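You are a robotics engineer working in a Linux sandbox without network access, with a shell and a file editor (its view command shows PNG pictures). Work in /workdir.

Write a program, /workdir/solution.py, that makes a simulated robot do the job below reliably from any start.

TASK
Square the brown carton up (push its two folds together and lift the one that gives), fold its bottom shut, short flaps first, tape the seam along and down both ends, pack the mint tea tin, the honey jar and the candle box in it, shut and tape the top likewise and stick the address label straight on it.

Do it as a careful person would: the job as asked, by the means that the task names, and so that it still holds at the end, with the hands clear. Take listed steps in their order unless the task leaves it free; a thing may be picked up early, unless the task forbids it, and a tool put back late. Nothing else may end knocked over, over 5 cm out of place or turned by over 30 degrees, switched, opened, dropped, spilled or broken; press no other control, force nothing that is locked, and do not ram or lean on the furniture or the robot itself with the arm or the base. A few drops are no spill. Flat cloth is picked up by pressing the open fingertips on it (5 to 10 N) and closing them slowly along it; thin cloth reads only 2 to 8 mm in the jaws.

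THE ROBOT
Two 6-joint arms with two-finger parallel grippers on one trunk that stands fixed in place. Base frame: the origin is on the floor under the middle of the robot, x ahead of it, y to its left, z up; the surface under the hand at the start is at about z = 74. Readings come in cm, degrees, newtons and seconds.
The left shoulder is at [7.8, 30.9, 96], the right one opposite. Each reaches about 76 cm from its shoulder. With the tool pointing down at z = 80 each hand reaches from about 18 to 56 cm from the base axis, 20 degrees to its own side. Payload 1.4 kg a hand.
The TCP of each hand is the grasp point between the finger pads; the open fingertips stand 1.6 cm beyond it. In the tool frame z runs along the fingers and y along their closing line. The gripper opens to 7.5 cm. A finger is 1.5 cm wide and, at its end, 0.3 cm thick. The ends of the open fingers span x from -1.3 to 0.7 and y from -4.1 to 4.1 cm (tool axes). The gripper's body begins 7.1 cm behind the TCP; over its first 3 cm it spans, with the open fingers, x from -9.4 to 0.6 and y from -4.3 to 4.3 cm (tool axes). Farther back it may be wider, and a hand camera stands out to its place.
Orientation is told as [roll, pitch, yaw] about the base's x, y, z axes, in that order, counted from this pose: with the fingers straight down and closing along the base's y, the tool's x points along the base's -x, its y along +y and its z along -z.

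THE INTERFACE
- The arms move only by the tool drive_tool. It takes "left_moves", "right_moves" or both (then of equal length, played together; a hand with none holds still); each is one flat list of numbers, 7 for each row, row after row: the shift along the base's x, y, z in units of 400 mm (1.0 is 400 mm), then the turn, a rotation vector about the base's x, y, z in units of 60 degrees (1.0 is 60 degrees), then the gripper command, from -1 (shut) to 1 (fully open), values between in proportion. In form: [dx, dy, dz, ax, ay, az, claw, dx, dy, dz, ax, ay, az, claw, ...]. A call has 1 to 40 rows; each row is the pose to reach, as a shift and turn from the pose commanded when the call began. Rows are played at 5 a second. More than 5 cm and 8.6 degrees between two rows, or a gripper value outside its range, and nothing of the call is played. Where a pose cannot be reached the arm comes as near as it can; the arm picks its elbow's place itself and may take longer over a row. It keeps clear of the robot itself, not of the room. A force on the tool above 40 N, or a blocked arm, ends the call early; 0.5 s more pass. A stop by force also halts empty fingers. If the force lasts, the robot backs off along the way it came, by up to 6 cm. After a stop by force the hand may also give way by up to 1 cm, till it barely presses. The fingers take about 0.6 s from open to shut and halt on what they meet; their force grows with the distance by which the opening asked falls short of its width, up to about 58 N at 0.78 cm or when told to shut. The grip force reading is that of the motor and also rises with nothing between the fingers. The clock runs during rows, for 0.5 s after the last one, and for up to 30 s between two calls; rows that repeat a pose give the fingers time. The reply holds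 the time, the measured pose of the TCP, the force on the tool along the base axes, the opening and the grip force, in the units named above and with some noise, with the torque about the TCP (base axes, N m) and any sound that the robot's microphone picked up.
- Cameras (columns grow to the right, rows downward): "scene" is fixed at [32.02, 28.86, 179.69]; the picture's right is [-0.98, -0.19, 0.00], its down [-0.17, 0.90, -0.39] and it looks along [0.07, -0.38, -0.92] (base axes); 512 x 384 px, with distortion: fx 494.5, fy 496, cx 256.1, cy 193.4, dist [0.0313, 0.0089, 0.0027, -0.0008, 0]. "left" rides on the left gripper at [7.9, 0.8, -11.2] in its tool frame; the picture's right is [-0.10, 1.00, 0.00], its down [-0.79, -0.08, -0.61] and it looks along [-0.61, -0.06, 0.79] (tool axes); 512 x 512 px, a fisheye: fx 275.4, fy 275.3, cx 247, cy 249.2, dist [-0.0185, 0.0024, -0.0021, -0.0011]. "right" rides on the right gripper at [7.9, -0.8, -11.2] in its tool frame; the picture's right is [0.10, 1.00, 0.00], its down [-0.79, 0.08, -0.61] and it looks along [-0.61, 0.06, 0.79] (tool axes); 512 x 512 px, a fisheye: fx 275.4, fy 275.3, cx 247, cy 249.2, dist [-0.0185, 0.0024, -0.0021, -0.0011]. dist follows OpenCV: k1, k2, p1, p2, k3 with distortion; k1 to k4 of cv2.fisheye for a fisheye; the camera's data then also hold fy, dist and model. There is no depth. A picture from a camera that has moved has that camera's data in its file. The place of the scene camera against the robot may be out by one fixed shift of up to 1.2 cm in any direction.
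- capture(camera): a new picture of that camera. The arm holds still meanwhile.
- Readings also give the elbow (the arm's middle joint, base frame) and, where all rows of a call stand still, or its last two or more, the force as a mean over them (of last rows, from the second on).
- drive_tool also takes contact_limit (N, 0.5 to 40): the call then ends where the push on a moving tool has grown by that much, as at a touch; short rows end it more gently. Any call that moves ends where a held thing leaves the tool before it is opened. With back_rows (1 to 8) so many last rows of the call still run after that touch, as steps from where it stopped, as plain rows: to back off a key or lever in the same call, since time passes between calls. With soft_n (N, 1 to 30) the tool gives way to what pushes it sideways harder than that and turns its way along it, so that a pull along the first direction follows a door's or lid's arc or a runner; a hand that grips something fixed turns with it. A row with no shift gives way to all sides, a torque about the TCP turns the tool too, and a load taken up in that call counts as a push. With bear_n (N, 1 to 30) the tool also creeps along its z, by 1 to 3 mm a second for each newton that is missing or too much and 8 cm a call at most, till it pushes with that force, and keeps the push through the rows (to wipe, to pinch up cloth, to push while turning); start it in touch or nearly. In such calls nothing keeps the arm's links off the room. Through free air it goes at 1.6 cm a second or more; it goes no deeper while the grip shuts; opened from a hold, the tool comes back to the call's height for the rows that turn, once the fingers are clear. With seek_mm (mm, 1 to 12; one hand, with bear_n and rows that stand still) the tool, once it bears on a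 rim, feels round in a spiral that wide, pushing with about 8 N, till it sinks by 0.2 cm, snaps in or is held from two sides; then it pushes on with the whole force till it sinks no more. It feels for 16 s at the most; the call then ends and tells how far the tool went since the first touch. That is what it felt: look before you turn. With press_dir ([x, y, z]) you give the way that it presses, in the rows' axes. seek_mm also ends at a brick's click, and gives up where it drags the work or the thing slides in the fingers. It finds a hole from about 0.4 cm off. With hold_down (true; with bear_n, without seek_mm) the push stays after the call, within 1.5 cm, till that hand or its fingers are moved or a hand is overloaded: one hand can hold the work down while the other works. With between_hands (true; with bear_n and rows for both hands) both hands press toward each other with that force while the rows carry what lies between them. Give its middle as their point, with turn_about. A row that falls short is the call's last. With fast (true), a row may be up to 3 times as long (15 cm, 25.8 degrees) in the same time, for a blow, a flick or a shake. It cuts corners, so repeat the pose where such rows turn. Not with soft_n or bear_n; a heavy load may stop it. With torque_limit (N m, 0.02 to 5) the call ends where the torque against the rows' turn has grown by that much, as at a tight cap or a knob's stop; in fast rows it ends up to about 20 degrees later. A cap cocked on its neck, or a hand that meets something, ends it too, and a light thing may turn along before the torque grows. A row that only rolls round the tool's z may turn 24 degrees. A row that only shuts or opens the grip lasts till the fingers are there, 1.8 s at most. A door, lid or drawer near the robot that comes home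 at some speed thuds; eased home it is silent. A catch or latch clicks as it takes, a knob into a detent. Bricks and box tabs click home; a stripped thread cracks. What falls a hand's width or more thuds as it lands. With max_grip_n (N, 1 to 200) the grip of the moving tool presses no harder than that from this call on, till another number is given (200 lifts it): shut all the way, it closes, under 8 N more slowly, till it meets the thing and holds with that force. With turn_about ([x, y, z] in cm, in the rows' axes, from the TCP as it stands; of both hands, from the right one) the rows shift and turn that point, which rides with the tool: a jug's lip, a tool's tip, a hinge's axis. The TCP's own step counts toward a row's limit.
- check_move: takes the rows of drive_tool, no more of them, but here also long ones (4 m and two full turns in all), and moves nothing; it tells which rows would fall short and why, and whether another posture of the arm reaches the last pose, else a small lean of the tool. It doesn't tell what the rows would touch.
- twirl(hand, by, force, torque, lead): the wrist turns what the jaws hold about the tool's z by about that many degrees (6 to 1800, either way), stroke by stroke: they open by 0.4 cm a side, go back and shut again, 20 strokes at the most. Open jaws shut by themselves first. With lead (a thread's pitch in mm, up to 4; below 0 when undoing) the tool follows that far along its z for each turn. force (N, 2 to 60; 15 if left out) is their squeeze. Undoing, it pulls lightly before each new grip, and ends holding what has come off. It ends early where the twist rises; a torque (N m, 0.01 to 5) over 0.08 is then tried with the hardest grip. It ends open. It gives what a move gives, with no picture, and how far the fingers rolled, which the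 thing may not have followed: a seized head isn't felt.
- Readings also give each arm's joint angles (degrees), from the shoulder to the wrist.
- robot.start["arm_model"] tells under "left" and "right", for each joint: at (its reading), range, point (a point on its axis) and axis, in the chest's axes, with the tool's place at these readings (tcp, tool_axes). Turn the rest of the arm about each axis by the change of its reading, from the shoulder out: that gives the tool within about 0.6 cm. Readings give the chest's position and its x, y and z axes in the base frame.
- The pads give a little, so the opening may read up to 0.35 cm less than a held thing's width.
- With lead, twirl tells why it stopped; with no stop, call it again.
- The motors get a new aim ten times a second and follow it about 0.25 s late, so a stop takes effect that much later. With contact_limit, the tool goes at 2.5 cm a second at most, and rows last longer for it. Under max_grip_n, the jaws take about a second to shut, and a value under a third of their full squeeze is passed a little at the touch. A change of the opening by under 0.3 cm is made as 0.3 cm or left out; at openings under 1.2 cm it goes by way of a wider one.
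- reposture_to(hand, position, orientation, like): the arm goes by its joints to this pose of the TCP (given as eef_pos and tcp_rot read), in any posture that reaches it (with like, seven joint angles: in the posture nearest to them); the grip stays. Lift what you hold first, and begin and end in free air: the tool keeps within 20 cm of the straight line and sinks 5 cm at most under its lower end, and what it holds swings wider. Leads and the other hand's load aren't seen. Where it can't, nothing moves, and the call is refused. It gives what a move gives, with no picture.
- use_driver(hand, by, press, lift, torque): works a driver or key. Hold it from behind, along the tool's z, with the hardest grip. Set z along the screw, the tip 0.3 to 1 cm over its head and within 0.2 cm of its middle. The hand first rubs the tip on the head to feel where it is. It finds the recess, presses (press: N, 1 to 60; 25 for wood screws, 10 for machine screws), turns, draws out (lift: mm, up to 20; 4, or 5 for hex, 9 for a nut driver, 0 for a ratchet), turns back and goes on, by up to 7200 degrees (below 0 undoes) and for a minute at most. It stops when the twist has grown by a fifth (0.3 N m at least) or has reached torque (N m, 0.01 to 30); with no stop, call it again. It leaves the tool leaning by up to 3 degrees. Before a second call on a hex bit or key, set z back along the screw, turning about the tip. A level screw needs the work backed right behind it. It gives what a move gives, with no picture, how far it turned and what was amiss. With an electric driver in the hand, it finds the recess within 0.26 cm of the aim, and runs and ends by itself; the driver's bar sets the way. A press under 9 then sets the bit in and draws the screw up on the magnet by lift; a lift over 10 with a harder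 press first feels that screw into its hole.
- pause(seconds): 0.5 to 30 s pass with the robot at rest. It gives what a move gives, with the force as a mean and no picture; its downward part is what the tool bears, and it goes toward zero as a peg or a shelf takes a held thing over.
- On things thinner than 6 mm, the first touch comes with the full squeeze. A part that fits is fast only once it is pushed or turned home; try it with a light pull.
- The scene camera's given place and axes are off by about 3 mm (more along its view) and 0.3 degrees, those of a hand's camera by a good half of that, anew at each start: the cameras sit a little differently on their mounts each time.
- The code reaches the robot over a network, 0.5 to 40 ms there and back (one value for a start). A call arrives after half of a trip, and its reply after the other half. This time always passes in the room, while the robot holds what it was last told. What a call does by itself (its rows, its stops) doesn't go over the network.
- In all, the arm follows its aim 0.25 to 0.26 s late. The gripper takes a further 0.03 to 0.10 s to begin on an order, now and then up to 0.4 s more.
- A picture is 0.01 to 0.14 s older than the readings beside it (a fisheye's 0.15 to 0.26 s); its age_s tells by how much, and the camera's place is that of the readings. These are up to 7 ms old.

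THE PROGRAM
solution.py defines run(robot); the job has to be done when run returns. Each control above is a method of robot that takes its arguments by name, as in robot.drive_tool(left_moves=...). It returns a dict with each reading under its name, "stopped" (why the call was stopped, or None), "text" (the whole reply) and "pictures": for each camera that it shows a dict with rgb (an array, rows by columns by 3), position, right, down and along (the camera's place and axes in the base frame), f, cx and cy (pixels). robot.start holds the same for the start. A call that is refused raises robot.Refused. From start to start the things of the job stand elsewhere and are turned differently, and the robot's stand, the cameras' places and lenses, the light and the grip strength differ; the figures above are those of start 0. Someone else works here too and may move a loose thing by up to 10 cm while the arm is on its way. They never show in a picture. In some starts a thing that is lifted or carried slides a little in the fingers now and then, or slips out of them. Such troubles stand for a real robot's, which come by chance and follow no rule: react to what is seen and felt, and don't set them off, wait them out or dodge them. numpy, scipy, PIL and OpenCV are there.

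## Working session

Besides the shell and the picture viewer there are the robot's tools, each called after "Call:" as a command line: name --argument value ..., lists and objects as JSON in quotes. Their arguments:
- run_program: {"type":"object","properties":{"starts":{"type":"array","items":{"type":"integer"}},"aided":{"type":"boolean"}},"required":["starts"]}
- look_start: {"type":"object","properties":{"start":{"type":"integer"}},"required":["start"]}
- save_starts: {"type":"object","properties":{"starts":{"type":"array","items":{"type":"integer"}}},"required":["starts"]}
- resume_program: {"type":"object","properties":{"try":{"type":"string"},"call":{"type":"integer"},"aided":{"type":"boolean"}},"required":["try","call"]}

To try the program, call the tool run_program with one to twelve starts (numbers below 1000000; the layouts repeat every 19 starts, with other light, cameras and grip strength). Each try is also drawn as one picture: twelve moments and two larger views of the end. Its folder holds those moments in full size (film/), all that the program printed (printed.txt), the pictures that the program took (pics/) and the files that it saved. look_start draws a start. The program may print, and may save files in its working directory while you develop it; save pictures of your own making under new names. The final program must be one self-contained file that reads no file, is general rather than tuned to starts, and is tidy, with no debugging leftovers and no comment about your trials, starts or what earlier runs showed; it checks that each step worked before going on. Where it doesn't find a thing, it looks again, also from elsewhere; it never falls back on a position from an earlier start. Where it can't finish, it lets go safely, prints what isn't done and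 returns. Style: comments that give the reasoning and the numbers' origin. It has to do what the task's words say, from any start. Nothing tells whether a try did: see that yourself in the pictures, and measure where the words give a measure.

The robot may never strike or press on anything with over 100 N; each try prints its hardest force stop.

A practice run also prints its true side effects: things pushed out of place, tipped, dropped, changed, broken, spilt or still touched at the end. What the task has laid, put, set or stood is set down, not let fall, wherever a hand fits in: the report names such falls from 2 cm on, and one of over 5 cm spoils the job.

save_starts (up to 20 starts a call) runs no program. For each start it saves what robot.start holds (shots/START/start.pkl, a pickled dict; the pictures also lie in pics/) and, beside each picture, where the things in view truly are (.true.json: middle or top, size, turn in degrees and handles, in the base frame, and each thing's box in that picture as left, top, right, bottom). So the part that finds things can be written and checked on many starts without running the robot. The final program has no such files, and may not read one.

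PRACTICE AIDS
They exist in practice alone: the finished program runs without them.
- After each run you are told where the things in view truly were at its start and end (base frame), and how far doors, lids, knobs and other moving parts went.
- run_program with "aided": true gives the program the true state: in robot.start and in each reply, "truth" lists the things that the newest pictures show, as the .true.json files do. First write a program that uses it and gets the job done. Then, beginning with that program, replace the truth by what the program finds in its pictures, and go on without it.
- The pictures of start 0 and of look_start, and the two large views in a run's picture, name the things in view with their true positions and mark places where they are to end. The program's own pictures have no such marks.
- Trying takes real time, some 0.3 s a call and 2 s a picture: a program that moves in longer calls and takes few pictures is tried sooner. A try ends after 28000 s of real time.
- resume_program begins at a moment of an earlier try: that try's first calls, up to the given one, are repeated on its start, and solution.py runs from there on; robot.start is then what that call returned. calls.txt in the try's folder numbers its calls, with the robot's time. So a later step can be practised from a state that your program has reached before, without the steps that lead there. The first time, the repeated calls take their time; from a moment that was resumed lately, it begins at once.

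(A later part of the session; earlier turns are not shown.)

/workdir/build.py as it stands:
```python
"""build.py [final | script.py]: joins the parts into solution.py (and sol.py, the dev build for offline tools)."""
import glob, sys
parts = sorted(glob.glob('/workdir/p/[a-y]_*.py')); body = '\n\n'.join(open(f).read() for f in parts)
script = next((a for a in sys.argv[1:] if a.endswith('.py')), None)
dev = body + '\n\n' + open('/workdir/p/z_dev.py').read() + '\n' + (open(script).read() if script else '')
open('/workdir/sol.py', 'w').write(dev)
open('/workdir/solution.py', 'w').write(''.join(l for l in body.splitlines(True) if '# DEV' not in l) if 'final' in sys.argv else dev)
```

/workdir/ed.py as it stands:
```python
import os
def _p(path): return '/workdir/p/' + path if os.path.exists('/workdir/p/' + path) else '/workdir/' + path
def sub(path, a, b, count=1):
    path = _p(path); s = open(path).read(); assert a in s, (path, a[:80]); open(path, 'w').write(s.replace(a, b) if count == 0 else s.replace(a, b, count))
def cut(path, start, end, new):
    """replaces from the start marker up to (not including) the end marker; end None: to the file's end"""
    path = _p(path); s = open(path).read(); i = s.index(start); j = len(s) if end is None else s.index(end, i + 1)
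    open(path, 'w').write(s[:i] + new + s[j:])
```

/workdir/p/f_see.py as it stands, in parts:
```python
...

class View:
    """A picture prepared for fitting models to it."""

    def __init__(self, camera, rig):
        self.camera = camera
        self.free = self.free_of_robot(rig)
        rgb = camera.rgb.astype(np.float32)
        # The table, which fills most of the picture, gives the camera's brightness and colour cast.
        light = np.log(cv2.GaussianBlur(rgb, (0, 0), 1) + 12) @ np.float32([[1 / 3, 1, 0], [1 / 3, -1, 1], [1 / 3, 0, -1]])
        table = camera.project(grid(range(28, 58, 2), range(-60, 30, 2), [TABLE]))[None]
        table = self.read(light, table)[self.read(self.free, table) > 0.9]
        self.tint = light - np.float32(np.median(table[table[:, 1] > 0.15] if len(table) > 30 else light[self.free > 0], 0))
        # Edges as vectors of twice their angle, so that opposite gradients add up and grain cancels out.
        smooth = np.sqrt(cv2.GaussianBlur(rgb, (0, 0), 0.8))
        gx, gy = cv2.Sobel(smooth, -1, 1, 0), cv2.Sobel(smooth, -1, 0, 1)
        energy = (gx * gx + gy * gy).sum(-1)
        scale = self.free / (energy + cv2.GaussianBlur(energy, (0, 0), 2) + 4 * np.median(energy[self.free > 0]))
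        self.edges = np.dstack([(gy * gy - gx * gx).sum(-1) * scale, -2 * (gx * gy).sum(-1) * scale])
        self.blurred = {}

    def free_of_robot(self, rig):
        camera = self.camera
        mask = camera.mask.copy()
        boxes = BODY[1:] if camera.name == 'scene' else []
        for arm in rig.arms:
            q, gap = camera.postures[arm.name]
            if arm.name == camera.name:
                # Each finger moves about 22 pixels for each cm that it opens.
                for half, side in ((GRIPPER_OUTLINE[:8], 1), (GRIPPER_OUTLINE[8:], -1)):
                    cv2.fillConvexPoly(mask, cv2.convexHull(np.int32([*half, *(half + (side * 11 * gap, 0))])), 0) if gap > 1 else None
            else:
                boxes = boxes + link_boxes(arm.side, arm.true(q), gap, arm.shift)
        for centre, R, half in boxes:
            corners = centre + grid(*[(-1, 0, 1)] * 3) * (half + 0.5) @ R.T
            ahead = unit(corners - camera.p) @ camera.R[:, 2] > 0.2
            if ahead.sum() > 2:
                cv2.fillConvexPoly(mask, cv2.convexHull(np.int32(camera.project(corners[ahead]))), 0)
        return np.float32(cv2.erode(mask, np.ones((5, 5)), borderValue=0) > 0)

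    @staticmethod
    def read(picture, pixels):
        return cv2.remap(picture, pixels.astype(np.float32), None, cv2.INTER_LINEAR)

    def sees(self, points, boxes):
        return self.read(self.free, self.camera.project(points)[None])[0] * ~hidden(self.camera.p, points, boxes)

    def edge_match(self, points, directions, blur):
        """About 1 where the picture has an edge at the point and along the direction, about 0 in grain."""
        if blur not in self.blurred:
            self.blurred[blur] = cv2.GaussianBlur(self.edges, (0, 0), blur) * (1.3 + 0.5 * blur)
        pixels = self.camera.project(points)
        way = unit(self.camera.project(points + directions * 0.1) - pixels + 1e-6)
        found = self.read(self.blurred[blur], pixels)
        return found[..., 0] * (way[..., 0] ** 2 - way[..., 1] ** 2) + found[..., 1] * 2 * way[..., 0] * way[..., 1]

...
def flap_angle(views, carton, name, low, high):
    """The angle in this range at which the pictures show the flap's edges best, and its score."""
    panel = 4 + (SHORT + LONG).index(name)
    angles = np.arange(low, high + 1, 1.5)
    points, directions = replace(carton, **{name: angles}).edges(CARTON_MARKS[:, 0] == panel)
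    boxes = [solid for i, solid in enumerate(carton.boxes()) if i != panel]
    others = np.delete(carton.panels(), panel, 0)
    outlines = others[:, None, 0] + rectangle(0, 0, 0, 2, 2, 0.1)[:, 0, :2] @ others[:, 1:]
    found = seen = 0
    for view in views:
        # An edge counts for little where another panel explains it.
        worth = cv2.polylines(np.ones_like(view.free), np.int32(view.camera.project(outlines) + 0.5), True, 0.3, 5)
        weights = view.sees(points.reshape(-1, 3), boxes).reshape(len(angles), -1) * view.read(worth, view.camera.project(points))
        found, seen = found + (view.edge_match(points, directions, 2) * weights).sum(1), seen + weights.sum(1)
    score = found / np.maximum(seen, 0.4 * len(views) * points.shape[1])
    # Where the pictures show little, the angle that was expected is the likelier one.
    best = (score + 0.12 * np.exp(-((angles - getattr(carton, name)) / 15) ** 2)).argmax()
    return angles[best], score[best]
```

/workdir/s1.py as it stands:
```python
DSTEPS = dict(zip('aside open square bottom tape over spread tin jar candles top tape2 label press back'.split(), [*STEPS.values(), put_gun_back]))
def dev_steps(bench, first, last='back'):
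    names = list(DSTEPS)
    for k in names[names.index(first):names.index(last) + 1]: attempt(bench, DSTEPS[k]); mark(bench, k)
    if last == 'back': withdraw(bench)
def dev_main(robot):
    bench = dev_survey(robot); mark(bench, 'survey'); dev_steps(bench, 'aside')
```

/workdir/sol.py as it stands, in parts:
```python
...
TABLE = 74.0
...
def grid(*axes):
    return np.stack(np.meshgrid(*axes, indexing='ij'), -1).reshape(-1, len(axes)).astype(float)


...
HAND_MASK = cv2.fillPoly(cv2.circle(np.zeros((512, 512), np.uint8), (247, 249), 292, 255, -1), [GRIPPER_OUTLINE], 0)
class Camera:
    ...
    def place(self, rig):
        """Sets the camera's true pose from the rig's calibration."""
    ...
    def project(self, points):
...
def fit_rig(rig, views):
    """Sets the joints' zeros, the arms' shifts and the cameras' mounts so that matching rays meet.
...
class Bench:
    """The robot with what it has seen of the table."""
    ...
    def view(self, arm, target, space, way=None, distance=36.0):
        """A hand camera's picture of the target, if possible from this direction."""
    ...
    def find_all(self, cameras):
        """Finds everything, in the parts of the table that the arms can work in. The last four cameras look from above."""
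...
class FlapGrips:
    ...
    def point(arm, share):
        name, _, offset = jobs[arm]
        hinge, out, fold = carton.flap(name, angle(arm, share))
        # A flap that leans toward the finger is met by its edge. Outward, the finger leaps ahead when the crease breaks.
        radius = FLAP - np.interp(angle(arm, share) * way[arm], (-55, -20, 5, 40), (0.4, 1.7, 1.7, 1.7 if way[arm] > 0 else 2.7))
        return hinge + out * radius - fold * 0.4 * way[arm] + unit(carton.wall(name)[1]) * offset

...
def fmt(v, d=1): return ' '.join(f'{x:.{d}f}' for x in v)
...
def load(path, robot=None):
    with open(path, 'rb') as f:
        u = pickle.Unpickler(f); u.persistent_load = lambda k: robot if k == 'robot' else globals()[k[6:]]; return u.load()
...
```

```bash
cd /workdir && grep -ln "find_all" *.py; cat data.py | head -40; ls runs/126_start1003 runs/126_start1003/pics | head -40
```

```text
sol.py
solution.py
statics.py
from sol import *
import glob, json
def rundir(n): return f'/workdir/runs/{79 if n < 10 else 80:03d}_start{n}'
def calib(n): return load(f'/workdir/cal/{n}.pkl')
def show(ims, cols, path='v/a.png', scale=1):
    ims = [np.clip(i, 0, 255).astype(np.uint8) for i in ims]; ims = [np.dstack([i] * 3) if i.ndim == 2 else i for i in ims]
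    h, w = max(i.shape[0] for i in ims), max(i.shape[1] for i in ims); rows = -(-len(ims) // cols); out = np.zeros((rows * h, cols * w, 3), np.uint8)
    for k, i in enumerate(ims): out[k // cols * h:k // cols * h + i.shape[0], k % cols * w:k % cols * w + i.shape[1]] = i
    if scale != 1: out = cv2.resize(out, None, fx=scale, fy=scale, interpolation=cv2.INTER_AREA if scale < 1 else cv2.INTER_CUBIC)
    cv2.imwrite(path, out[..., ::-1])
def pictures(run, state=None):
    d = glob.glob(f'/workdir/runs/{run}')[0]; cams = load(d + '/pics.pkl')
    files = sorted((f for f in glob.glob(d + '/pics/*.png') if '/000_' not in f), key=lambda f: int(f.split('/')[-1].split('_')[0]))[-len(cams):]
    for c, f in zip(cams, files):
        assert c.name in f, (c.name, f)
        c.rgb = cv2.imread(f)[..., ::-1].copy(); c.file = f[f.rindex('/') + 1:-4]; c.mask = HAND_MASK if c.fisheye else np.full(c.rgb.shape[:2], 255, np.uint8)
    return {c.file: c for c in cams}
def dots(im, c, pts, col=(0, 255, 0), k=1):
    for p in c.project(pts): cv2.circle(im, tuple(int(v) for v in (p + 0.5) * k), 2, col, -1)
    return im
runs/126_start1003:
calls.txt
film
film.png
out.txt
pics
pics.pkl
printed.txt
solution.py
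state_aside.pkl
state_back.pkl
state_bottom.pkl
state_candles.pkl
state_jar.pkl
state_label.pkl
state_open.pkl
state_over.pkl
state_press.pkl
state_spread.pkl
state_square.pkl
state_survey.pkl
state_tape.pkl
state_tape2.pkl
state_tin.pkl
state_top.pkl

runs/126_start1003/pics:
000_left.json
000_left.png
000_right.json
000_right.png
000_scene.json
000_scene.png
005_scene.json
005_scene.png
008_left.json
008_left.png
012_left.json
012_left.png
015_left.json
```

```bash
cd /workdir && cat > mem.py <<'EOF'
from data import *
import resource, io
mem = lambda: resource.getrusage(resource.RUSAGE_SELF).ru_maxrss // 1024
run = sys.argv[1]
print('start', mem())
d = '/workdir/runs/' + run
cams = load(d + '/pics.pkl')[:37]
files = sorted((f for f in glob.glob(d + '/pics/*.png') if '/000_' not in f), key=lambda f: int(f.split('/')[-1].split('_')[0]))
for c, f in zip(cams, files): c.rgb = cv2.imread(f)[..., ::-1].copy(); c.mask = HAND_MASK if c.fisheye else np.full(c.rgb.shape[:2], 255, np.uint8)
b0, _, T = load(d + '/state_survey.pkl'); rig = b0.rig
print('loaded', mem()); t = time.process_time()
fit_rig(rig, cams[:33]); print('fit', mem(), time.process_time() - t)
for c in cams: c.place(rig)
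b = Bench(rig); b.find_all(cams); print('find', mem(), time.process_time() - t)
for k, th in b.things.items(): print(k, fmt((th.x - b0.things[k].x, th.y - b0.things[k].y, th.yaw - b0.things[k].yaw)))
print((b.bare != b0.bare).mean())
EOF
python3 mem.py 126_start1003
```

```text
start 80
loaded 114
fit 185 6.265323542
find 588 12.108035316
label -0.0 -0.0 0.0
leaflet -0.0 0.0 -0.0
tape gun -0.0 0.0 0.0
carton 0.0 0.0 -0.0
candle box 0.0 -0.0 -0.0
mint tea tin 0.0 0.0 -0.2
honey jar 0.0 -0.0 0.0
tray 0.0 0.0 0.1
0.0
```

```bash
cd /workdir && cat > /tmp/e.py <<'EOF'
from ed import *
sub('f_see.py', '''class View:
    """A picture prepared for fitting models to it."""
''', '''class View:
    """A picture prepared for fitting models to it. Some forty are needed at once, so they are kept in 16-bit fixed point."""

    ONE = 4096
''')
sub('f_see.py', "        self.free = self.free_of_robot(rig)\n        rgb = camera.rgb.astype(np.float32)\n", "        free, rgb = self.free_of_robot(rig), camera.rgb.astype(np.float32)\n        self.free = np.int16(free * self.ONE)\n")
sub('f_see.py', """        table = camera.project(grid(range(28, 58, 2), range(-60, 30, 2), [TABLE]))[None]
        table = self.read(light, table)[self.read(self.free, table) > 0.9]
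        self.tint = light - np.float32(np.median(table[table[:, 1] > 0.15] if len(table) > 30 else light[self.free > 0], 0))
""", """        table = camera.project(grid(range(28, 58, 2), range(-60, 30, 2), [TABLE]))[None]
        table = self.read(light * self.ONE, table)[self.read(self.free, table) > 0.9]
        self.tint = np.int16((light - np.median(table[table[:, 1] > 0.15] if len(table) > 30 else light[free], 0)) * self.ONE)
""")
sub('f_see.py', """        scale = self.free / (energy + cv2.GaussianBlur(energy, (0, 0), 2) + 4 * np.median(energy[self.free > 0]))
        self.edges = np.dstack([(gy * gy - gx * gx).sum(-1) * scale, -2 * (gx * gy).sum(-1) * scale])
""", """        scale = self.free / (energy + cv2.GaussianBlur(energy, (0, 0), 2) + 4 * np.median(energy[free]))
        self.edges = np.int16(np.dstack([(gy * gy - gx * gx).sum(-1) * scale, -2 * (gx * gy).sum(-1) * scale]))
""")
sub('f_see.py', "return np.float32(cv2.erode(mask, np.ones((5, 5)), borderValue=0) > 0)", "return cv2.erode(mask, np.ones((5, 5)), borderValue=0) > 0")
sub('f_see.py', """    @staticmethod
    def read(picture, pixels):
        return cv2.remap(picture, pixels.astype(np.float32), None, cv2.INTER_LINEAR)
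""", """    def read(self, picture, pixels):
        return cv2.remap(picture, pixels.astype(np.float32), None, cv2.INTER_LINEAR) / np.float32(self.ONE)
""")
sub('f_see.py', "cv2.GaussianBlur(self.edges, (0, 0), blur) * (1.3 + 0.5 * blur)", "cv2.GaussianBlur(self.edges, (0, 0), blur)")
sub('f_see.py', "found = self.read(self.blurred[blur], pixels)", "found = self.read(self.blurred[blur], pixels) * (1.3 + 0.5 * blur)")
sub('f_see.py', "cv2.polylines(np.ones_like(view.free), np.int32(view.camera.project(outlines) + 0.5), True, 0.3, 5)", "cv2.polylines(np.full_like(view.free, view.ONE), np.int32(view.camera.project(outlines) + 0.5), True, 0.3 * view.ONE, 5)")
EOF
PYTHONPATH=. python3 /tmp/e.py && python3 build.py s1.py && python3 mem.py 126_start1003; grep -n "\.free\|\.tint\b\|\.edges\b[^(]" p/[g-n]*.py; grep -a -n "FLAPS\|RETRY\|LOOK\|MARK" runs/126_start1019/out.txt | sed -n '/MARK candles/,$p' | cut -c1-230
```

```text
start 80
loaded 114
fit 186 6.78946384
find 367 12.785191036
label -0.0 -0.0 0.0
leaflet -0.0 0.0 -0.0
tape gun -0.0 -0.0 0.0
carton 0.0 0.0 -0.0
candle box 0.0 -0.0 -0.0
mint tea tin 0.0 0.0 -0.1
honey jar 0.0 -0.0 0.0
tray 0.0 0.0 0.1
0.0007142857142857143
p/k_tape.py:158:        return view.read(view.tint, view.camera.project(carton.at() + point_of(u, v, w) @ carton.R.T))
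p/k_tape.py:247:        tints = np.array([view.read(view.tint, view.camera.project(points)) for view in views])
592:MARK candles call 961 cpu 106 clock None
595:  LOOK carton 37.3 -12.4 -56.2 skew 92 moved 0.1 -0.2 0.3 score 0.60 err -0.2 0.0 0.0 -0.2
643:  LOOK carton 37.4 -13.5 -57.4 skew 93 moved 0.1 -1.0 -1.2 score 0.52 err -0.1 0.0 0.0 -0.4
644:  FLAPS right 93 (0.68) | true rb=95 lt=105 ft=-32 rt=92 Bt=-35 th=88 43.7 -9.1 79.0 y-57 t90
706:  LOOK carton 41.1 -8.8 -29.2 skew 93 moved 3.7 4.7 28.2 score 0.40 err -0.3 -0.2 0.0 0.8
707:  FLAPS near 4 (0.52) | true rb=95 ft=-8 lt=63 Bt=4 rt=92 th=88 44.9 -1.7 79.0 y-30 t90
708:  FLAPS far -9 (0.50) | true rb=95 ft=-8 lt=63 Bt=4 rt=92 th=88 44.9 -1.7 79.0 y-30 t90
709:  !! RETRY the long flaps do not stay as they are bent ['fold_top', 'fold_shut']
714:  LOOK carton 41.3 -8.8 -29.1 skew 93 moved 0.2 0.0 0.1 score 0.45 err -0.2 -0.2 0.0 0.9
715:  FLAPS near 4 (0.45) | true rb=95 ft=-8 Bt=4 lt=63 rt=92 th=88 44.9 -1.7 79.0 y-30 t90
716:  FLAPS far -10 (0.41) | true rb=95 ft=-8 Bt=4 lt=63 rt=92 th=88 44.9 -1.7 79.0 y-30 t90
717:  FLAPS left 62 (0.63) | true rb=95 ft=-8 Bt=4 lt=63 rt=92 th=88 44.9 -1.7 79.0 y-30 t90
718:  FLAPS right 90 (0.61) | true rb=95 ft=-8 Bt=4 lt=63 rt=92 th=88 44.9 -1.7 79.0 y-30 t90
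721:  LOOK carton 41.2 -8.6 -29.9 skew 93 moved -0.1 0.1 -0.8 score 0.47 err -0.2 -0.1 0.0 0.1
728:  LOOK carton 41.4 -8.7 -30.4 skew 93 moved 0.2 -0.1 -0.5 score 0.53 err -0.0 -0.2 0.0 -0.4
748:  LOOK carton 36.9 -12.6 -54.9 skew 93 moved -0.1 0.4 1.2 score 0.51 err -0.3 -0.2 0.0 -0.9
756:  !! RETRY stopped in row 1 (right hand): the held thing left the tool; the commanded pose is now the measured one ['fold_top', 'fold_shut', 'bend_until', 'push_flaps', 'bring', 'travel', 'play', 'drive', 'drive']
764:  LOOK carton 36.9 -12.3 -54.9 skew 93 moved 0.1 0.3 -0.0 score 0.55 err -0.3 -0.1 0.0 0.1
765:  FLAPS near 4 (0.49) | true rb=95 ft=-8 lt=63 Bt=4 rt=92 th=88 43.3 -7.6 79.0 y-55 t90
766:  FLAPS far -9 (0.65) | true rb=95 ft=-8 lt=63 Bt=4 rt=92 th=88 43.3 -7.6 79.0 y-55 t90
767:  FLAPS left 60 (0.59) | true rb=95 ft=-8 lt=63 Bt=4 rt=92 th=88 43.3 -7.6 79.0 y-55 t90
768:  FLAPS right 90 (0.52) | true rb=95 ft=-8 lt=63 Bt=4 rt=92 th=88 43.3 -7.6 79.0 y-55 t90
771:  LOOK carton 36.9 -12.4 -54.9 skew 93 moved -0.0 -0.1 0.0 score 0.47 err -0.4 -0.2 0.0 0.1
797:  !! RETRY right hand would fall short: row 1, 2, 3, 4, 5 (row 1: joint 4 at its end (1 is at the shoulder); short by 3.0 cm and 2.0 degrees; no clear posture reaches the last pose from here; it does with the tool turned by [1
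805:  LOOK carton 36.5 -12.9 -57.4 skew 93 moved -0.4 -0.5 -2.5 score 0.49 err -0.3 -0.1 0.0 -0.4
806:  FLAPS near -4 (0.51) | true rb=95 ft=-15 Bt=-4 lt=63 rt=92 th=88 43.1 -8.5 79.0 y-57 t90
807:  FLAPS far -16 (0.59) | true rb=95 ft=-15 Bt=-4 lt=63 rt=92 th=88 43.1 -8.5 79.0 y-57 t90
808:  FLAPS left 62 (0.60) | true rb=95 ft=-15 Bt=-4 lt=63 rt=92 th=88 43.1 -8.5 79.0 y-57 t90
809:  FLAPS right 90 (0.54) | true rb=95 ft=-15 Bt=-4 lt=63 rt=92 th=88 43.1 -8.5 79.0 y-57 t90
812:  LOOK carton 36.6 -13.1 -57.4 skew 93 moved 0.1 -0.1 -0.1 score 0.49 err -0.2 -0.2 0.0 -0.4
847:  LOOK carton 36.7 -13.0 -57.5 skew 93 moved 0.0 0.0 -0.1 score 0.60 err -0.2 -0.1 0.0 -0.5
848:  FLAPS right 92 (0.61) | true rb=95 lt=106 ft=-15 rt=93 Bt=-4 th=88 43.1 -8.5 79.0 y-57 t90
901:  LOOK carton 36.8 -13.1 -58.0 skew 93 moved 0.2 -0.0 -0.5 score 0.51 err -0.0 -0.2 0.0 -1.0
902:  FLAPS near 52 (0.55) | true rb=95 ft=50 Bt=53 lt=89 rt=93 th=88 43.1 -8.5 79.0 y-57 t90
903:  FLAPS far 51 (0.67) | true rb=95 ft=50 Bt=53 lt=89 rt=93 th=88 43.1 -8.5 79.0 y-57 t90
904:MARK top call 1489 cpu 135 clock None
910:  LOOK carton 36.7 -13.1 -57.5 skew 93 moved -0.1 -0.0 0.5 score 0.61 err -0.1 -0.2 0.0 -0.5
927:  LOOK carton 38.5 -18.7 -55.9 skew 93 moved 0.2 0.6 1.5 score 0.56 err -0.2 0.0 0.0 0.1
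932:  LOOK tape gun 37.9 -58.9 37.1  moved -0.0 0.0 -0.3 score 0.72 err -0.5 0.1 0.0 -0.9
944:  LOOK carton 38.7 -18.8 -55.9 skew 93 moved 0.3 -0.1 0.0 score 0.57 err 0.0 -0.1 0.0 0.1
1047:  LOOK tape gun 38.2 -58.6 38.6  moved 0.5 -0.3 1.3 score 0.72 err -0.4 0.2 0.0 -0.4
1049:  !! RETRY the tape gun does not roll along the carton ['<lambda>', 'tape_seam', 'roll']
1054:  LOOK carton 38.3 -18.6 -56.2 skew 93 moved -0.5 0.2 -0.3 score 0.60 err -0.3 0.1 0.0 -0.2
1055:  FLAPS near 82 (0.42) | true lt=90 ft=90 rt=93 Bt=90 th=88 44.7 -14.2 79.0 y-56 t90
1056:  FLAPS far 88 (0.42) | true lt=90 ft=90 rt=93 Bt=90 th=88 44.7 -14.2 79.0 y-56 t90
1057:  FLAPS left 81 (0.20) | true lt=90 ft=90 rt=93 Bt=90 th=88 44.7 -14.2 79.0 y-56 t90
1058:  FLAPS right 84 (0.14) | true lt=90 ft=90 rt=93 Bt=90 th=88 44.7 -14.2 79.0 y-56 t90
1071:  LOOK tape gun 37.9 -58.8 38.1  moved -0.2 -0.2 -0.5 score 0.69 err -0.7 0.0 0.0 -0.9
1082:  LOOK carton 38.4 -18.7 -56.7 skew 93 moved 0.2 -0.1 -0.5 score 0.63 err -0.1 -0.0 0.0 -0.7
1154:  !! RETRY right hand would fall short: row 1, 2, 3, 4 (row 1: the arm would meet the other arm; short by 4.2 cm and 6.0 degrees; no clear posture reaches the last pose from here; it does with the tool turned by [2.0, 4.0, 14
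1156:  !! RETRY right hand would fall short: row 1, 2, 3, 4, 5, 6, 7 (row 1: the arm would meet the other arm; short by 2.2 cm and 5.0 degrees; no clear posture reaches the last pose from here; it does with the tool turned by [-2.
1158:  !! RETRY right hand would fall short: row 1, 2, 3, 4, 5, 6, 7 (row 1: the arm would meet the other arm; short by 2.2 cm and 5.0 degrees; no clear posture reaches the last pose from here; it does with the tool turned by [-2.
1160:  !! RETRY right hand would fall short: row 1, 2, 3, 4, 5, 6, 7 (row 1: the arm would meet the other arm; short by 2.2 cm and 5.0 degrees; no clear posture reaches the last pose from here; it does with the tool turned by [-2.
```

```bash
cd /workdir && sed -n '640,706p' runs/126_start1019/out.txt | cut -c1-215 | awk 'NR<12 || NR%2==0'
```

```text
[1047] r 41.7 -15.8 85.0 e 0.3 -0.1 -0.1 F 1 0 -3 | rb=95 rt=92 lt=105 ft=-32 Bt=-35 th=88 43.7 -9.1 79.0 y-57 t90
[1049] r 42.0 -16.5 87.8 e 0.3 0.1 -0.0 F -0 2 -3 | rb=95 lt=105 rt=92 ft=-32 Bt=-35 th=88 43.7 -9.1 79.0 y-57 t90
[1051] r 34.6 -17.7 100.4 e 0.2 0.2 0.3 F 1 -0 -3 | rb=95 lt=105 ft=-32 rt=92 Bt=-35 th=88 43.7 -9.1 79.0 y-57 t90
  LOOK carton 37.4 -13.5 -57.4 skew 93 moved 0.1 -1.0 -1.2 score 0.52 err -0.1 0.0 0.0 -0.4
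  FLAPS right 93 (0.68) | true rb=95 lt=105 ft=-32 rt=92 Bt=-35 th=88 43.7 -9.1 79.0 y-57 t90
  tips right cost 4 [[0.35, 0.68, -0.64], [0.35, 0.68, -0.64]]
[1055] r 25.2 -22.3 89.5 e -0.2 -0.0 -0.2 F 1 1 0 | rb=95 lt=105 Bt=-35 ft=-32 rt=92 th=88 43.7 -9.1 79.0 y-57 t90
[1057] r 25.2 -22.3 89.5 e 0.1 0.1 0.1 F 0 1 2 | rb=95 lt=105 Bt=-35 ft=-32 rt=92 th=88 43.7 -9.1 79.0 y-57 t90
[1059] r 25.2 -22.3 89.5 e 0.2 0.1 0.2 F 1 -1 2 | rb=95 lt=105 Bt=-35 ft=-32 rt=92 th=88 43.7 -9.1 79.0 y-57 t90
[1061] r 25.2 -22.3 89.5 e 0.2 0.1 0.1 F 1 1 3 | rb=95 lt=105 Bt=-35 ft=-32 rt=92 th=88 43.7 -9.1 79.0 y-57 t90
[1063] r 26.1 -20.6 87.9 e -0.4 -0.0 -0.2 F -0 -2 3 | l 38.3 -5.4 82.8 e -0.1 -0.2 -0.3 F 1 -1 11 | rb=95 lt=105 Bt=-35 ft=-32 rt=92 th=88 43.7 -9.1 79.0 y-57 t90
[1065] r 26.7 -20.2 88.4 e 0.3 -0.1 0.1 F -3 0 -1 | l 38.3 -5.4 82.8 e -0.1 -0.2 -0.3 F 1 0 11 | rb=95 Bt=-35 lt=105 ft=-32 rt=92 th=88 43.7 -9.1 79.0 y-57 t90
[1069] r 28.0 -19.4 89.0 e -0.1 -0.0 -0.1 F -3 -0 -1 | l 38.3 -5.4 82.8 e -0.1 -0.2 -0.3 F 1 -2 12 | rb=95 Bt=-31 lt=105 ft=-32 rt=92 th=88 43.7 -9.1 79.0 y-57 t90
[1073] r 29.2 -18.7 89.3 e 0.0 -0.0 0.0 F -5 -1 -2 | l 38.3 -5.4 82.8 e -0.5 -0.5 -0.4 F 3 -2 12 | rb=95 Bt=-19 lt=105 ft=-32 rt=92 th=88 43.7 -9.1 79.0 y-57 t90
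[1077] r 30.3 -17.9 89.7 e 0.1 0.0 -0.0 F -5 -3 -2 | l 38.3 -5.4 82.8 e -1.2 -1.1 -0.4 F 2 -3 11 | rb=95 Bt=-5 lt=105 ft=-32 rt=92 th=88 43.7 -9.1 79.0 y-57 t90
[1081] r 31.5 -17.2 89.7 e 0.0 -0.0 0.0 F -6 -2 -2 | l 38.3 -5.4 82.8 e -1.9 -1.6 -0.4 F 2 -2 12 | rb=95 lt=105 Bt=10 ft=-32 rt=92 th=88 43.7 -9.1 79.0 y-57 t90
[1085] r 32.6 -16.5 89.4 e -0.4 0.1 -0.1 F -5 -3 0 | l 38.3 -5.4 82.8 e -2.1 -1.7 -0.4 F 2 -2 10 | Bt=21 lt=105 ft=-32 rt=92 th=88 43.7 -9.1 79.0 y-57 t90
[1089] r 33.7 -15.8 88.7 e -0.1 -0.3 -0.4 F -4 -4 -0 | l 38.3 -5.4 82.8 e -2.1 -1.7 -0.5 F -0 -0 9 | rb=95 Bt=18 lt=106 ft=-32 rt=92 th=88 44.3 -7.0 79.0 y-48 t90
[1093] r 34.6 -15.2 87.8 e -0.1 -0.2 -0.3 F -3 -4 2 | l 38.3 -5.4 82.8 e -1.7 -1.3 -0.6 F 2 -1 11 | rb=95 Bt=17 lt=106 ft=-32 rt=92 th=88 44.4 -5.2 79.0 y-41 t90
[1097] r 35.3 -14.8 86.7 e -0.8 -0.3 -0.8 F -2 -6 4 | l 38.3 -5.4 82.8 e -1.4 -0.9 -0.7 F 1 -2 11 | rb=95 lt=106 Bt=17 ft=-32 rt=92 th=88 44.5 -4.1 79.0 y-36 t90
[1101] r 35.7 -14.5 85.4 e -0.3 -0.4 -0.6 F -3 -6 3 | l 38.3 -5.4 82.8 e -0.9 -0.4 -0.7 F -0 -1 12 | rb=95 lt=106 Bt=15 ft=-32 rt=92 th=88 44.6 -2.8 79.0 y-31 t90
[1105] r 35.9 -14.4 84.3 e 0.0 -0.4 -0.1 F -1 -4 4 | l 38.3 -5.4 82.8 e -0.5 -0.1 -0.7 F 1 -1 12 | rb=95 lt=106 Bt=8 ft=-32 rt=92 th=88 44.6 -1.9 79.0 y-28 t90
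[1109] l 36.5 -2.7 86.6 e -0.1 -0.2 -0.1 F 2 -5 -1 | rb=95 lt=63 Bt=4 ft=-32 rt=92 th=88 44.6 -1.9 79.0 y-28 t90
[1111] l 45.9 -0.4 89.8 e -0.3 0.1 0.4 F 7 -0 1 | rb=95 ft=-34 Bt=4 lt=63 rt=92 th=88 44.6 -1.9 79.0 y-28 t90
[1115] l 45.9 -0.4 89.7 e -0.2 0.1 0.3 F 4 0 2 | rb=95 ft=-34 Bt=4 lt=63 rt=92 th=88 44.6 -1.8 79.0 y-28 t90
[1119] l 45.8 -2.3 88.1 e 1.1 0.8 1.6 F -7 8 9 | r 35.9 -14.4 84.3 e -0.5 -0.0 -0.8 F -0 -4 5 | rb=95 ft=-35 Bt=4 lt=63 rt=92 th=88 45.6 -2.5 79.0 y-32 t90
[1123] l 44.6 -3.1 88.9 e 1.0 -0.4 1.8 F 5 4 10 | r 35.9 -14.4 84.3 e -0.6 -0.0 -0.8 F -0 -4 6 | rb=95 Bt=4 ft=-16 lt=63 rt=92 th=88 45.7 -2.6 79.0 y-33 t90
[1127] l 43.3 -3.9 89.2 e 0.9 -1.1 1.4 F 7 -1 12 | r 35.9 -14.4 84.3 e -0.6 0.0 -0.8 F -1 -3 6 | rb=95 Bt=4 lt=63 rt=92 th=88 45.7 -2.6 79.0 y-33 t90
[1131] l 42.2 -4.6 89.6 e 1.1 0.3 0.7 F 10 -2 11 | r 35.9 -14.4 84.3 e -0.7 0.2 -0.8 F -1 -2 4 | rb=95 Bt=4 lt=63 rt=92 th=88 45.1 -2.0 79.0 y-31 t90
[1135] l 41.0 -5.3 89.7 e -0.6 0.2 0.2 F 9 0 12 | r 35.9 -14.4 84.3 e -0.7 0.3 -0.8 F -5 -3 6 | rb=95 Bt=4 lt=63 rt=92 th=88 44.8 -1.8 79.0 y-30 t90
[1139] l 39.9 -6.1 89.5 e -0.7 0.3 -0.2 F 8 1 14 | r 35.9 -14.4 84.3 e -0.7 0.3 -0.8 F -4 -5 5 | rb=95 Bt=4 lt=63 rt=92 th=88 44.8 -1.7 79.0 y-30 t90
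[1143] l 38.8 -6.8 89.0 e -0.1 0.4 -0.1 F 2 5 11 | r 35.9 -14.4 84.3 e -0.7 0.3 -0.8 F -3 -5 5 | rb=95 Bt=4 lt=63 rt=92 th=88 44.8 -1.7 79.0 y-30 t90
[1147] l 37.9 -7.4 88.2 e 0.1 0.2 0.1 F -4 6 17 | r 35.9 -14.4 84.3 e -0.7 0.3 -0.8 F -1 -5 4 | rb=95 Bt=4 lt=63 rt=92 th=88 44.8 -1.7 79.0 y-30 t90
[1151] l 37.1 -7.9 87.1 e 1.0 0.4 0.4 F -0 9 22 | r 35.9 -14.4 84.3 e -0.7 0.3 -0.8 F -1 -4 4 | rb=95 Bt=4 lt=63 rt=92 th=88 44.8 -1.7 79.0 y-30 t90
[1155] l 36.6 -8.2 85.9 e 1.3 -0.2 1.0 F -2 6 22 | r 35.9 -14.4 84.3 e -0.7 0.3 -0.9 F -1 -3 5 | rb=95 Bt=4 lt=63 rt=92 th=88 44.8 -1.7 79.0 y-30 t90
[1159] l 36.3 -8.4 84.5 e 1.4 -0.1 1.9 F 5 6 29 | r 35.9 -14.4 84.3 e -0.8 0.3 -0.9 F -0 -4 5 | rb=95 Bt=4 lt=63 rt=92 th=88 44.8 -1.7 79.0 y-30 t90
[1164] r 33.7 -15.8 88.8 e 0.3 -0.0 0.0 F 2 2 -0 | l 38.5 -6.9 88.8 e 0.2 0.3 0.4 F 4 -2 0 | Bt=4 lt=63 ft=-8 rt=92 th=88 44.9 -1.7 79.0 y-30 t90
[1168] l 39.8 -5.3 91.7 e 0.1 0.1 -0.2 F -1 -0 -3 | Bt=4 ft=-8 lt=63 rt=92 th=88 44.9 -1.7 79.0 y-30 t90
[1173] r 31.7 -20.6 99.3 e 0.1 -0.1 0.0 F -2 -1 -2 | ft=-8 lt=63 Bt=4 rt=92 th=88 44.9 -1.7 79.0 y-30 t90
```

```bash
cd /workdir && cat sk.sh; ./sk.sh 126 1019 2 | cut -c1-170
```

```text
#!/bin/bash
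# sk.sh RUN START [nth stroke]: one stroke, compactly
awk -v k=${3:-1} '/hold the carton for/{h++} h>=2*k-1&&h<=2*k{ if(/^\[/){c=$(NF-4)" "$(NF-3)" "$(NF-1); if($2=="l")print $1,"left",$3,$4,$5,"e",$7,$8,$9,c} else if(/^</){print $0,c} else print; if(/RETRY|MARK/)exit}' runs/$(printf %03d $1)_start$2/out.txt | sed 's/      m/ m/g; s/hold the carton for the tape gun//; s/a rip[a-z ,]*/rip /; s/a snap[a-z ,]*/SNAP /' | cut -c1-${W:-125}
 m 55 c 4.3  hand  left [-6.  -0.   0.3 36.   0. ] 0
 m 40 c 2.1  hand  left [ -7.4   5.6 -41.1  53.6  29.3] 1
[1565] left 35.4 -13.8 90.6 e -0.2 0.1 -0.4 44.8 -14.2 y-56
[1567] left 35.4 -13.8 90.6 e -0.0 -0.0 -0.3 44.8 -14.2 y-56
[1569] left 35.3 -13.8 90.6 e 0.0 -0.1 -0.2 44.8 -14.2 y-56
[1571] left 35.3 -13.8 90.6 e 0.0 -0.1 -0.3 44.8 -14.2 y-56
[1573] left 35.4 -13.8 84.1 e 0.8 -0.4 -0.2 44.8 -14.2 y-56
  SIGHT seam 0.1 0.1 roller [-2.7  8.4] 0.69
<1576> 15.5 7.5 F 0.0 0.0 | is 15.2 -2.8 9.9 L111 a0.0 | T 15.5 -2.4 9.7  44.8 -14.2 y-56
<1578> 15.0 -2.8 F 0.0 0.0 | is 14.7 -3.1 -0.1 L125 a1.9 | T 14.8 -2.4 -0.4  44.8 -14.2 y-56
<1580> 12.9 -2.0 F 0.0 0.0 | is 12.5 -0.9 0.9 L124 a2.4 | T 12.9 -0.5 0.6  44.8 -14.2 y-56
<1582> 12.4 -1.0 F 3.0 0.0 | is 12.1 -0.6 0.8 L125 a2.5 | T 12.8 -0.1 0.4  44.8 -14.2 y-56
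<1584> 12.4 2.3 F 5.5 1.2 | is 11.8 0.0 5.1 L122 a2.5 | T 12.8 0.5 4.4 rip t90 !! heard:
<1586> 12.4 3.0 F 4.0 -0.7 | is 6.8 -1.0 8.0 L130 a2.5 | T 7.2 -0.6 7.6 rip t90 !! heard:
<1588> 8.9 6.6 F 0.0 0.0 | is 7.9 0.1 9.7 L110 a2.4 | T 8.4 0.4 9.4  44.7 -14.2 y-56
<1590> 8.9 6.6 F 0.0 -0.9 | is 8.8 0.1 9.4 L109 a2.4 | T 9.1 0.7 9.2  44.7 -14.2 y-56
<1592> 8.9 6.3 F 3.0 0.0 | is 8.8 -0.7 8.1 L109 a2.5 | T 9.0 -0.5 7.9  44.7 -14.2 y-56
<1594> 8.9 6.3 F 5.5 0.0 | is 9.8 -1.1 7.5 L107 a2.5 | T 10.2 -0.6 7.3  44.7 -14.2 y-56
<1596> 8.3 6.3 F 5.5 1.0 | is 7.3 -1.5 7.3 L108 a2.5 | T 7.7 -1.0 7.0  44.7 -14.2 y-56
<1598> 6.8 6.3 F 5.5 0.3 | is 5.7 -2.0 7.2 L102 a2.5 | T 6.1 -1.5 7.0  44.7 -14.2 y-56
<1600> 5.3 6.3 F 5.5 -0.5 | is 5.4 -1.9 7.1 L99 a2.5 | T 5.7 -1.6 6.9  44.7 -14.2 y-56
<1602> 3.8 6.3 F 5.5 -0.4 | is 3.6 -2.1 7.1 L98 a2.5 | T 4.0 -1.8 6.8  44.7 -14.2 y-56
<1604> 2.3 6.3 F 5.5 -0.6 | is 2.1 -2.3 7.1 L96 a2.5 | T 2.5 -2.0 6.9  44.7 -14.2 y-56
<1606> 2.1 6.3 F 5.5 0.0 | is 1.4 -2.3 7.1 L96 a2.5 | T 1.9 -2.0 6.8  44.7 -14.2 y-56
[1608] left 35.3 -13.8 87.1 e 0.2 -0.2 0.1 44.7 -14.1 y-56
[1610] left 39.2 -9.5 88.1 e -0.0 0.3 -0.4 44.7 -14.1 y-56
[1612] left 39.2 -9.5 88.1 e 0.2 -0.0 0.1 44.7 -14.1 y-56
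[1614] left 39.1 -9.5 88.1 e 0.2 -0.1 0.1 44.7 -14.1 y-56
[1616] left 39.1 -9.5 88.1 e 0.1 -0.1 0.1 44.7 -14.1 y-56
[1618] left 39.2 -9.5 84.1 e 0.0 0.2 -0.1 44.7 -14.1 y-56
<1620> -0.2 6.3 F 5.5 -0.7 | is -1.3 -3.1 6.8 L88 a2.5 | T -0.7 -2.7 6.5 snap t90 !! heard:
<1622> -1.7 6.3 F 5.5 -1.5 | is -2.1 -3.3 6.8 L80 a2.5 | T -1.6 -3.1 6.5  44.7 -14.1 y-56
<1624> -3.2 6.3 F 5.5 -1.7 | is -3.3 -3.4 6.8 L73 a2.5 | T -2.9 -2.9 6.5  44.7 -14.1 y-56
<1626> -4.7 6.3 F 5.5 -1.8 | is -4.7 -3.4 6.7 L66 a2.5 | T -4.4 -3.1 6.5  44.7 -14.1 y-56
<1628> -6.2 6.3 F 5.5 -1.9 | is -6.7 -2.5 6.8 L58 a2.5 | T -6.3 -2.4 6.5  44.7 -14.1 y-56
<1630> -7.7 6.3 F 5.5 -2.0 | is -8.9 -1.4 6.7 L50 a2.5 | T -8.4 -1.1 6.5  44.7 -14.1 y-56
<1632> -8.4 6.3 F 4.0 -2.0 | is -10.0 -0.7 6.8 L47 a2.5 | T -9.5 -0.6 6.6  44.7 -14.1 y-56
<1634> -9.1 6.3 F 4.0 -2.0 | is -10.4 -0.9 6.7 L43 a2.5 | T -9.8 -0.9 6.5  44.7 -14.1 y-56
<1636> -9.8 6.3 F 4.0 -2.0 | is -11.1 -0.9 6.6 L41 a2.5 | T -10.4 -0.7 6.5  44.7 -14.1 y-56
<1638> -10.5 6.3 F 4.0 -2.0 | is -12.1 -0.8 6.5 L41 a2.5 | T -11.5 -0.6 6.4  44.7 -14.1 y-56
<1640> -11.2 6.3 F 4.0 -2.0 | is -12.8 -0.9 6.3 L41 a2.5 | T -12.4 -0.6 6.1  44.7 -14.1 y-56
<1642> -11.9 6.3 F 4.0 -2.0 | is -13.7 -0.9 6.3 L42 a2.5 | T -13.1 -0.8 6.1  44.7 -14.1 y-56
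<1644> -12.6 6.3 F 4.0 -2.0 | is -14.4 -0.9 6.2 L42 a2.5 | T -14.0 -0.9 6.0  44.7 -14.1 y-56
<1646> -13.3 6.3 F 4.0 -2.0 | is -15.2 -0.9 6.2 L42 a2.5 | T -14.7 -0.9 6.0  44.7 -14.1 y-56
<1648> -12.7 3.8 F 0.0 1.0 | is -14.8 -0.5 4.5 L40 a2.5 | T -14.1 -0.3 4.4  44.7 -14.1 y-56
<1650> -12.7 3.8 F 0.0 1.6 | is -14.8 -0.4 4.3 L40 a2.5 | T -14.2 -0.2 4.1  44.7 -14.1 y-56
<1652> -12.4 3.8 F 3.0 1.6 | is -13.0 -1.2 4.9 L37 a2.5 | T -12.6 -0.9 4.6  44.7 -14.2 y-56
<1654> -12.4 3.8 F 5.5 1.6 | is -12.6 -1.6 4.9 L37 a2.5 | T -12.8 -1.1 4.4 rip t90 !! heard:
<1656> -12.4 3.4 F 5.5 1.0 | is -12.6 -1.6 4.9 L37 a2.5 | T -12.8 -1.0 4.4  44.7 -14.2 y-56
<1658> -12.4 1.9 F 5.5 2.0 | is -12.5 -1.3 4.7 L35 a2.5 | T -12.7 -1.1 4.3  44.7 -14.2 y-56
<1660> -12.4 0.4 F 5.5 4.0 | is -12.6 -0.3 4.5 L35 a2.5 | T -12.8 -1.0 4.4  44.7 -14.2 y-56
<1662> -15.4 5.5 F 0.0 0.0 | is -16.2 -0.0 8.0 L38 a2.5 | T -15.9 -0.9 7.8  44.7 -14.2 y-56
<1664> -15.4 10.0 F 0.0 0.0 | is -15.4 -2.0 11.6 L58 a2.5 | T -15.3 -3.0 11.4  something, up 7
<1666> 9.0 10.0 F 0.0 0.0 | is 9.3 0.3 12.9 L95 a2.3 | T 9.4 -0.2 12.9 snap t90 !! heard:
  LOOK tape gun 38.2 -58.6 38.6  moved 0.5 -0.3 1.3 score 0.72 err -0.4 0.2 0.0 -0.4
[1686] left 39.2 -9.5 87.1 e 0.1 -0.1 0.4 44.7 -14.2 y-56
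  !! RETRY the tape gun does not roll along the carton ['<lambda>', 'tape_seam', 'roll']
```

```bash
cd /workdir && for d in runs/117_* runs/126_* runs/113_* runs/111_*; do echo "$(basename $d): $(grep -a '^<[0-9]*> 15.5 7.5' $d/out.txt | awk '{printf "(%s %s %s) ", $9, $10, $11}')  $(grep -a '^<[0-9]*> -1[0-9.]* 10.0' $d/out.txt | awk '{printf "[%.1f %s %s %s] ", $9-$2, $10, $11, $13}')"; done; ./sk.sh 126 1019 3 | cut -c1-170 | tail -42
```

```text
117_start40: (15.5 -0.3 7.0) (15.6 0.5 6.5)   [-0.2 0.4 10.1 a-0.2] [0.2 -0.5 10.0 a-0.2] 
117_start41: (15.6 0.6 6.7) (16.1 0.5 7.0)   [-0.1 0.1 9.9 a-0.3] [-0.1 -0.1 10.1 a-0.4] 
117_start42: (15.4 0.1 6.9) (15.6 0.1 7.0)   [-0.1 0.1 10.0 a-0.2] [0.0 -0.1 10.0 a-0.3] 
117_start44: (15.1 1.3 7.1) (15.6 -0.1 7.1)   [-0.2 0.2 10.0 a-0.2] [-0.2 -0.1 10.1 a-0.2] 
117_start51: (15.6 -0.0 7.1) (15.9 -0.5 7.2)   [-0.1 -0.0 9.9 a-0.1] [0.0 0.3 10.1 a-0.2] 
117_start52: (15.4 0.5 7.1) (15.7 0.2 6.8)   [-0.1 -0.2 10.2 a-0.4] [-0.1 -0.1 10.1 a-0.3] 
117_start58: (14.9 -0.3 7.2) (15.7 -0.3 7.1)   [-0.1 0.0 9.9 a-0.3] [0.0 0.8 10.0 a-0.2] 
117_start64: (16.1 0.6 7.5) (15.7 -0.2 6.9)   [0.0 -0.0 10.0 a-0.1] [0.1 0.2 10.3 a-0.1] 
126_start1003: (15.7 0.2 7.2) (15.5 0.4 7.0)   [0.0 -0.0 10.1 a-0.3] [0.2 0.1 10.0 a-0.2] 
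126_start1004: (16.1 0.1 7.2) (15.7 1.8 7.0)   [-0.2 0.3 10.2 a-0.1] [-0.2 -0.1 9.9 a-0.2] 
126_start1005:   
126_start1006:   
126_start1007:   
126_start1012: (15.6 -0.5 7.1) (15.8 -0.4 7.3)   [-0.1 -0.2 10.1 a-0.2] [-0.5 0.1 10.3 a-0.4] 
126_start1014: (15.9 0.8 6.8) (15.7 0.2 7.1)   [0.1 -0.0 9.9 a-0.1] [0.1 0.1 10.0 a0.0] 
126_start1015:   
126_start1016: (15.8 1.4 6.9) (15.8 0.4 6.7)   [-0.1 -0.0 10.1 a-0.2] [-0.1 0.0 9.9 a-0.3] 
126_start1017: (15.7 0.2 6.9) (15.7 0.0 6.9)   [-0.1 0.1 10.2 a-0.2] [-0.1 -0.1 10.0 a-0.2] 
126_start1018:   
126_start1019: (16.1 -0.1 6.9) (15.2 -2.8 9.9) (15.3 -2.8 9.9)   [-0.1 0.1 10.2 a-0.3] [0.0 -2.0 11.6 a2.5] 
113_start38: (15.6 -0.6 6.6) (15.7 0.4 7.0)   [-0.2 0.0 10.1 a-0.4] [-0.2 -0.2 10.0 a-0.5] 
113_start39:   
113_start45: (15.4 -0.3 6.9)   [-0.2 0.0 10.0 a-0.1] 
113_start47: (16.1 0.3 7.3) (15.7 -0.3 6.9)   [-0.1 0.1 10.0 a-0.3] [-0.2 0.1 10.0 a-0.3] 
111_start24: (15.6 -0.3 7.0) (14.9 -1.1 6.2)   [-0.3 0.4 10.2 a-0.2] 
111_start27: (16.0 0.2 6.8) (15.9 -0.2 7.2)   [-0.3 0.2 10.2 a-0.2] [-0.2 0.1 10.1 a-0.2] 
111_start29: (15.9 0.5 7.2) (15.6 0.3 7.0)   [-0.2 0.1 10.3 a-0.2] [-0.1 0.3 10.1 a-0.0] 
111_start30: (15.6 -0.5 6.9) (15.5 -0.1 7.0)   [-0.1 0.3 10.1 a-0.1] [-0.1 0.1 10.0 a-0.1] 
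111_start31: (15.7 0.5 6.7) (15.6 -0.3 6.9)   [-0.1 0.2 10.1 a-0.1] [-0.1 0.0 10.0 a-0.3] 
111_start37: (15.2 0.1 7.4) (15.6 2.7 7.1) (15.4 1.0 6.9) (15.3 1.2 7.1)   [0.3 0.1 10.2 a0.2] [0.5 0.6 10.1 a0.3] [0.4 0.6 10.1 a0.3] 
 m 56 c 4.3  hand  left [-6.  -0.  -0.3 35.7  0. ] 0
 m 38 c 2.0  hand  left [ -8.    5.5 -41.9  54.5  27. ] 1
[1739] left 35.1 -13.6 90.6 e -0.1 -0.1 0.0 44.7 -14.2 y-56
[1741] left 35.1 -13.6 90.6 e 0.2 -0.2 0.2 44.7 -14.2 y-56
[1743] left 35.1 -13.6 90.6 e 0.2 -0.2 0.2 44.7 -14.2 y-56
[1745] left 35.1 -13.6 90.6 e 0.2 -0.2 0.2 44.7 -14.2 y-56
[1747] left 35.1 -13.6 84.1 e -0.5 1.0 -0.4 44.7 -14.2 y-56
  SIGHT seam 0.1 0.7 roller [-2.4  8.2] 0.64
<1750> 15.5 7.5 F 0.0 0.0 | is 15.3 -2.8 9.9 L111 a0.0 | T 15.1 -2.2 9.5  44.7 -14.2 y-56
<1752> 15.0 -2.8 F 0.0 0.0 | is 14.5 -3.1 -0.1 L125 a1.9 | T 14.2 -2.4 -0.6  44.7 -14.2 y-56
<1754> 12.9 -2.0 F 0.0 0.0 | is 12.9 -0.8 0.5 L124 a2.4 | T 12.7 -0.3 0.0  44.7 -14.2 y-56
<1756> 12.4 -1.0 F 3.0 0.0 | is 12.5 -0.7 0.7 L124 a2.5 | T 12.8 -0.1 -0.0 rip t90 !! heard:
<1758> 12.4 2.2 F 5.5 1.2 | is 12.2 -0.1 5.2 L122 a2.5 | T 12.8 0.4 4.3 snap, rip !! None snap,
<1760> 12.4 2.9 F 4.0 -0.9 | is 12.3 -0.4 5.0 L121 a2.5 | T 12.7 0.2 4.2  44.7 -14.2 y-56
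<1762> 12.4 3.6 F 4.0 -2.0 | is 12.3 -0.6 4.9 L120 a2.5 | T 12.7 0.1 4.1  44.7 -14.2 y-56
<1764> 12.4 4.3 F 4.0 -2.0 | is 12.3 -0.8 5.4 L119 a2.5 | T 12.8 -0.2 4.5  44.7 -14.2 y-56
<1766> 12.4 5.0 F 4.0 -2.0 | is 11.6 -0.8 6.5 L120 a2.5 | T 12.1 -0.2 5.8  44.7 -14.2 y-56
<1768> 12.4 5.7 F 4.0 -2.0 | is 7.4 -1.8 9.5 L126 a2.5 | T 7.4 -1.4 8.9  44.7 -14.2 y-56
<1770> 9.3 6.6 F 0.0 0.0 | is 8.3 -0.0 9.6 L112 a2.5 | T 8.2 0.4 9.1  44.7 -14.2 y-56
<1772> 9.3 6.6 F 0.0 -0.9 | is 9.4 0.1 9.2 L110 a2.5 | T 9.5 0.4 8.6  44.7 -14.2 y-56
<1774> 9.3 6.3 F 3.0 0.0 | is 9.3 -0.6 8.0 L110 a2.5 | T 9.2 -0.1 7.4  44.7 -14.2 y-56
<1776> 9.3 6.3 F 5.5 0.0 | is 10.5 -0.9 7.1 L108 a2.5 | T 10.6 -0.5 6.5  44.7 -14.2 y-56
<1778> 9.0 6.3 F 5.5 1.0 | is 9.8 -1.0 7.0 L109 a2.5 | T 9.8 -0.6 6.5  44.7 -14.2 y-56
<1780> 7.5 6.3 F 5.5 1.5 | is 4.6 -2.3 7.4 L107 a2.5 | T 4.6 -1.8 6.9  44.7 -14.2 y-56
<1782> 6.0 6.3 F 5.5 -0.5 | is 6.4 -1.8 7.1 L99 a2.5 | T 6.6 -1.3 6.4  44.7 -14.2 y-56
<1784> 4.5 6.3 F 5.5 -0.3 | is 4.3 -2.0 7.1 L98 a2.5 | T 4.6 -1.5 6.4  44.7 -14.2 y-56
<1786> 3.0 6.3 F 5.5 -0.4 | is 2.7 -2.2 7.1 L97 a2.5 | T 2.9 -1.8 6.4  44.7 -14.2 y-56
<1788> 1.5 6.3 F 5.5 -0.7 | is 1.1 -2.3 7.1 L94 a2.5 | T 1.4 -2.1 6.5 snap t90 !! heard:
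<1790> 1.1 6.3 F 5.5 0.0 | is -0.3 -2.4 7.1 L94 a2.5 | T 0.1 -2.0 6.4  44.7 -14.2 y-56
[1792] left 35.1 -13.6 87.1 e 0.0 -0.0 -0.1 44.7 -14.2 y-56
[1794] left 38.6 -9.0 88.1 e -0.0 -0.1 -0.1 44.7 -14.2 y-56
[1796] left 38.6 -9.0 84.1 e -0.1 0.1 -0.1 44.7 -14.2 y-56
<1798> -1.8 6.3 F 5.5 -1.0 | is -2.4 -2.2 7.1 L80 a2.5 | T -2.1 -1.8 6.5  44.7 -14.2 y-56
<1800> -3.3 6.3 F 5.5 -1.4 | is -3.4 -2.4 7.1 L73 a2.5 | T -3.1 -2.0 6.5  44.7 -14.2 y-56
<1802> -4.8 6.3 F 5.5 -1.5 | is -4.9 -2.4 7.0 L65 a2.5 | T -4.5 -2.1 6.5  44.7 -14.2 y-56
<1804> -6.3 6.3 F 5.5 -1.6 | is -6.8 -1.5 7.0 L57 a2.5 | T -6.3 -1.2 6.5  44.7 -14.2 y-56
<1806> -7.8 6.3 F 5.5 -1.9 | is -9.2 -0.4 6.9 L50 a2.5 | T -8.8 -0.1 6.4  44.7 -14.2 y-56
<1808> -8.5 6.3 F 4.0 -2.0 | is -10.0 -0.1 6.9 L47 a2.5 | T -9.5 0.4 6.5  44.7 -14.2 y-56
<1810> -9.2 6.3 F 4.0 -2.0 | is -10.3 -0.3 6.8 L42 a2.5 | T -9.8 -0.1 6.5  44.7 -14.2 y-56
<1812> -9.9 6.3 F 4.0 -2.0 | is -10.9 -0.3 6.8 L40 a2.5 | T -10.5 0.0 6.3  44.7 -14.2 y-56
  !! RETRY right hand would fall short: row 1, 2, 3, 4 (row 1: the arm would meet the other arm; short by 4.2 cm and 6.0 degr
```

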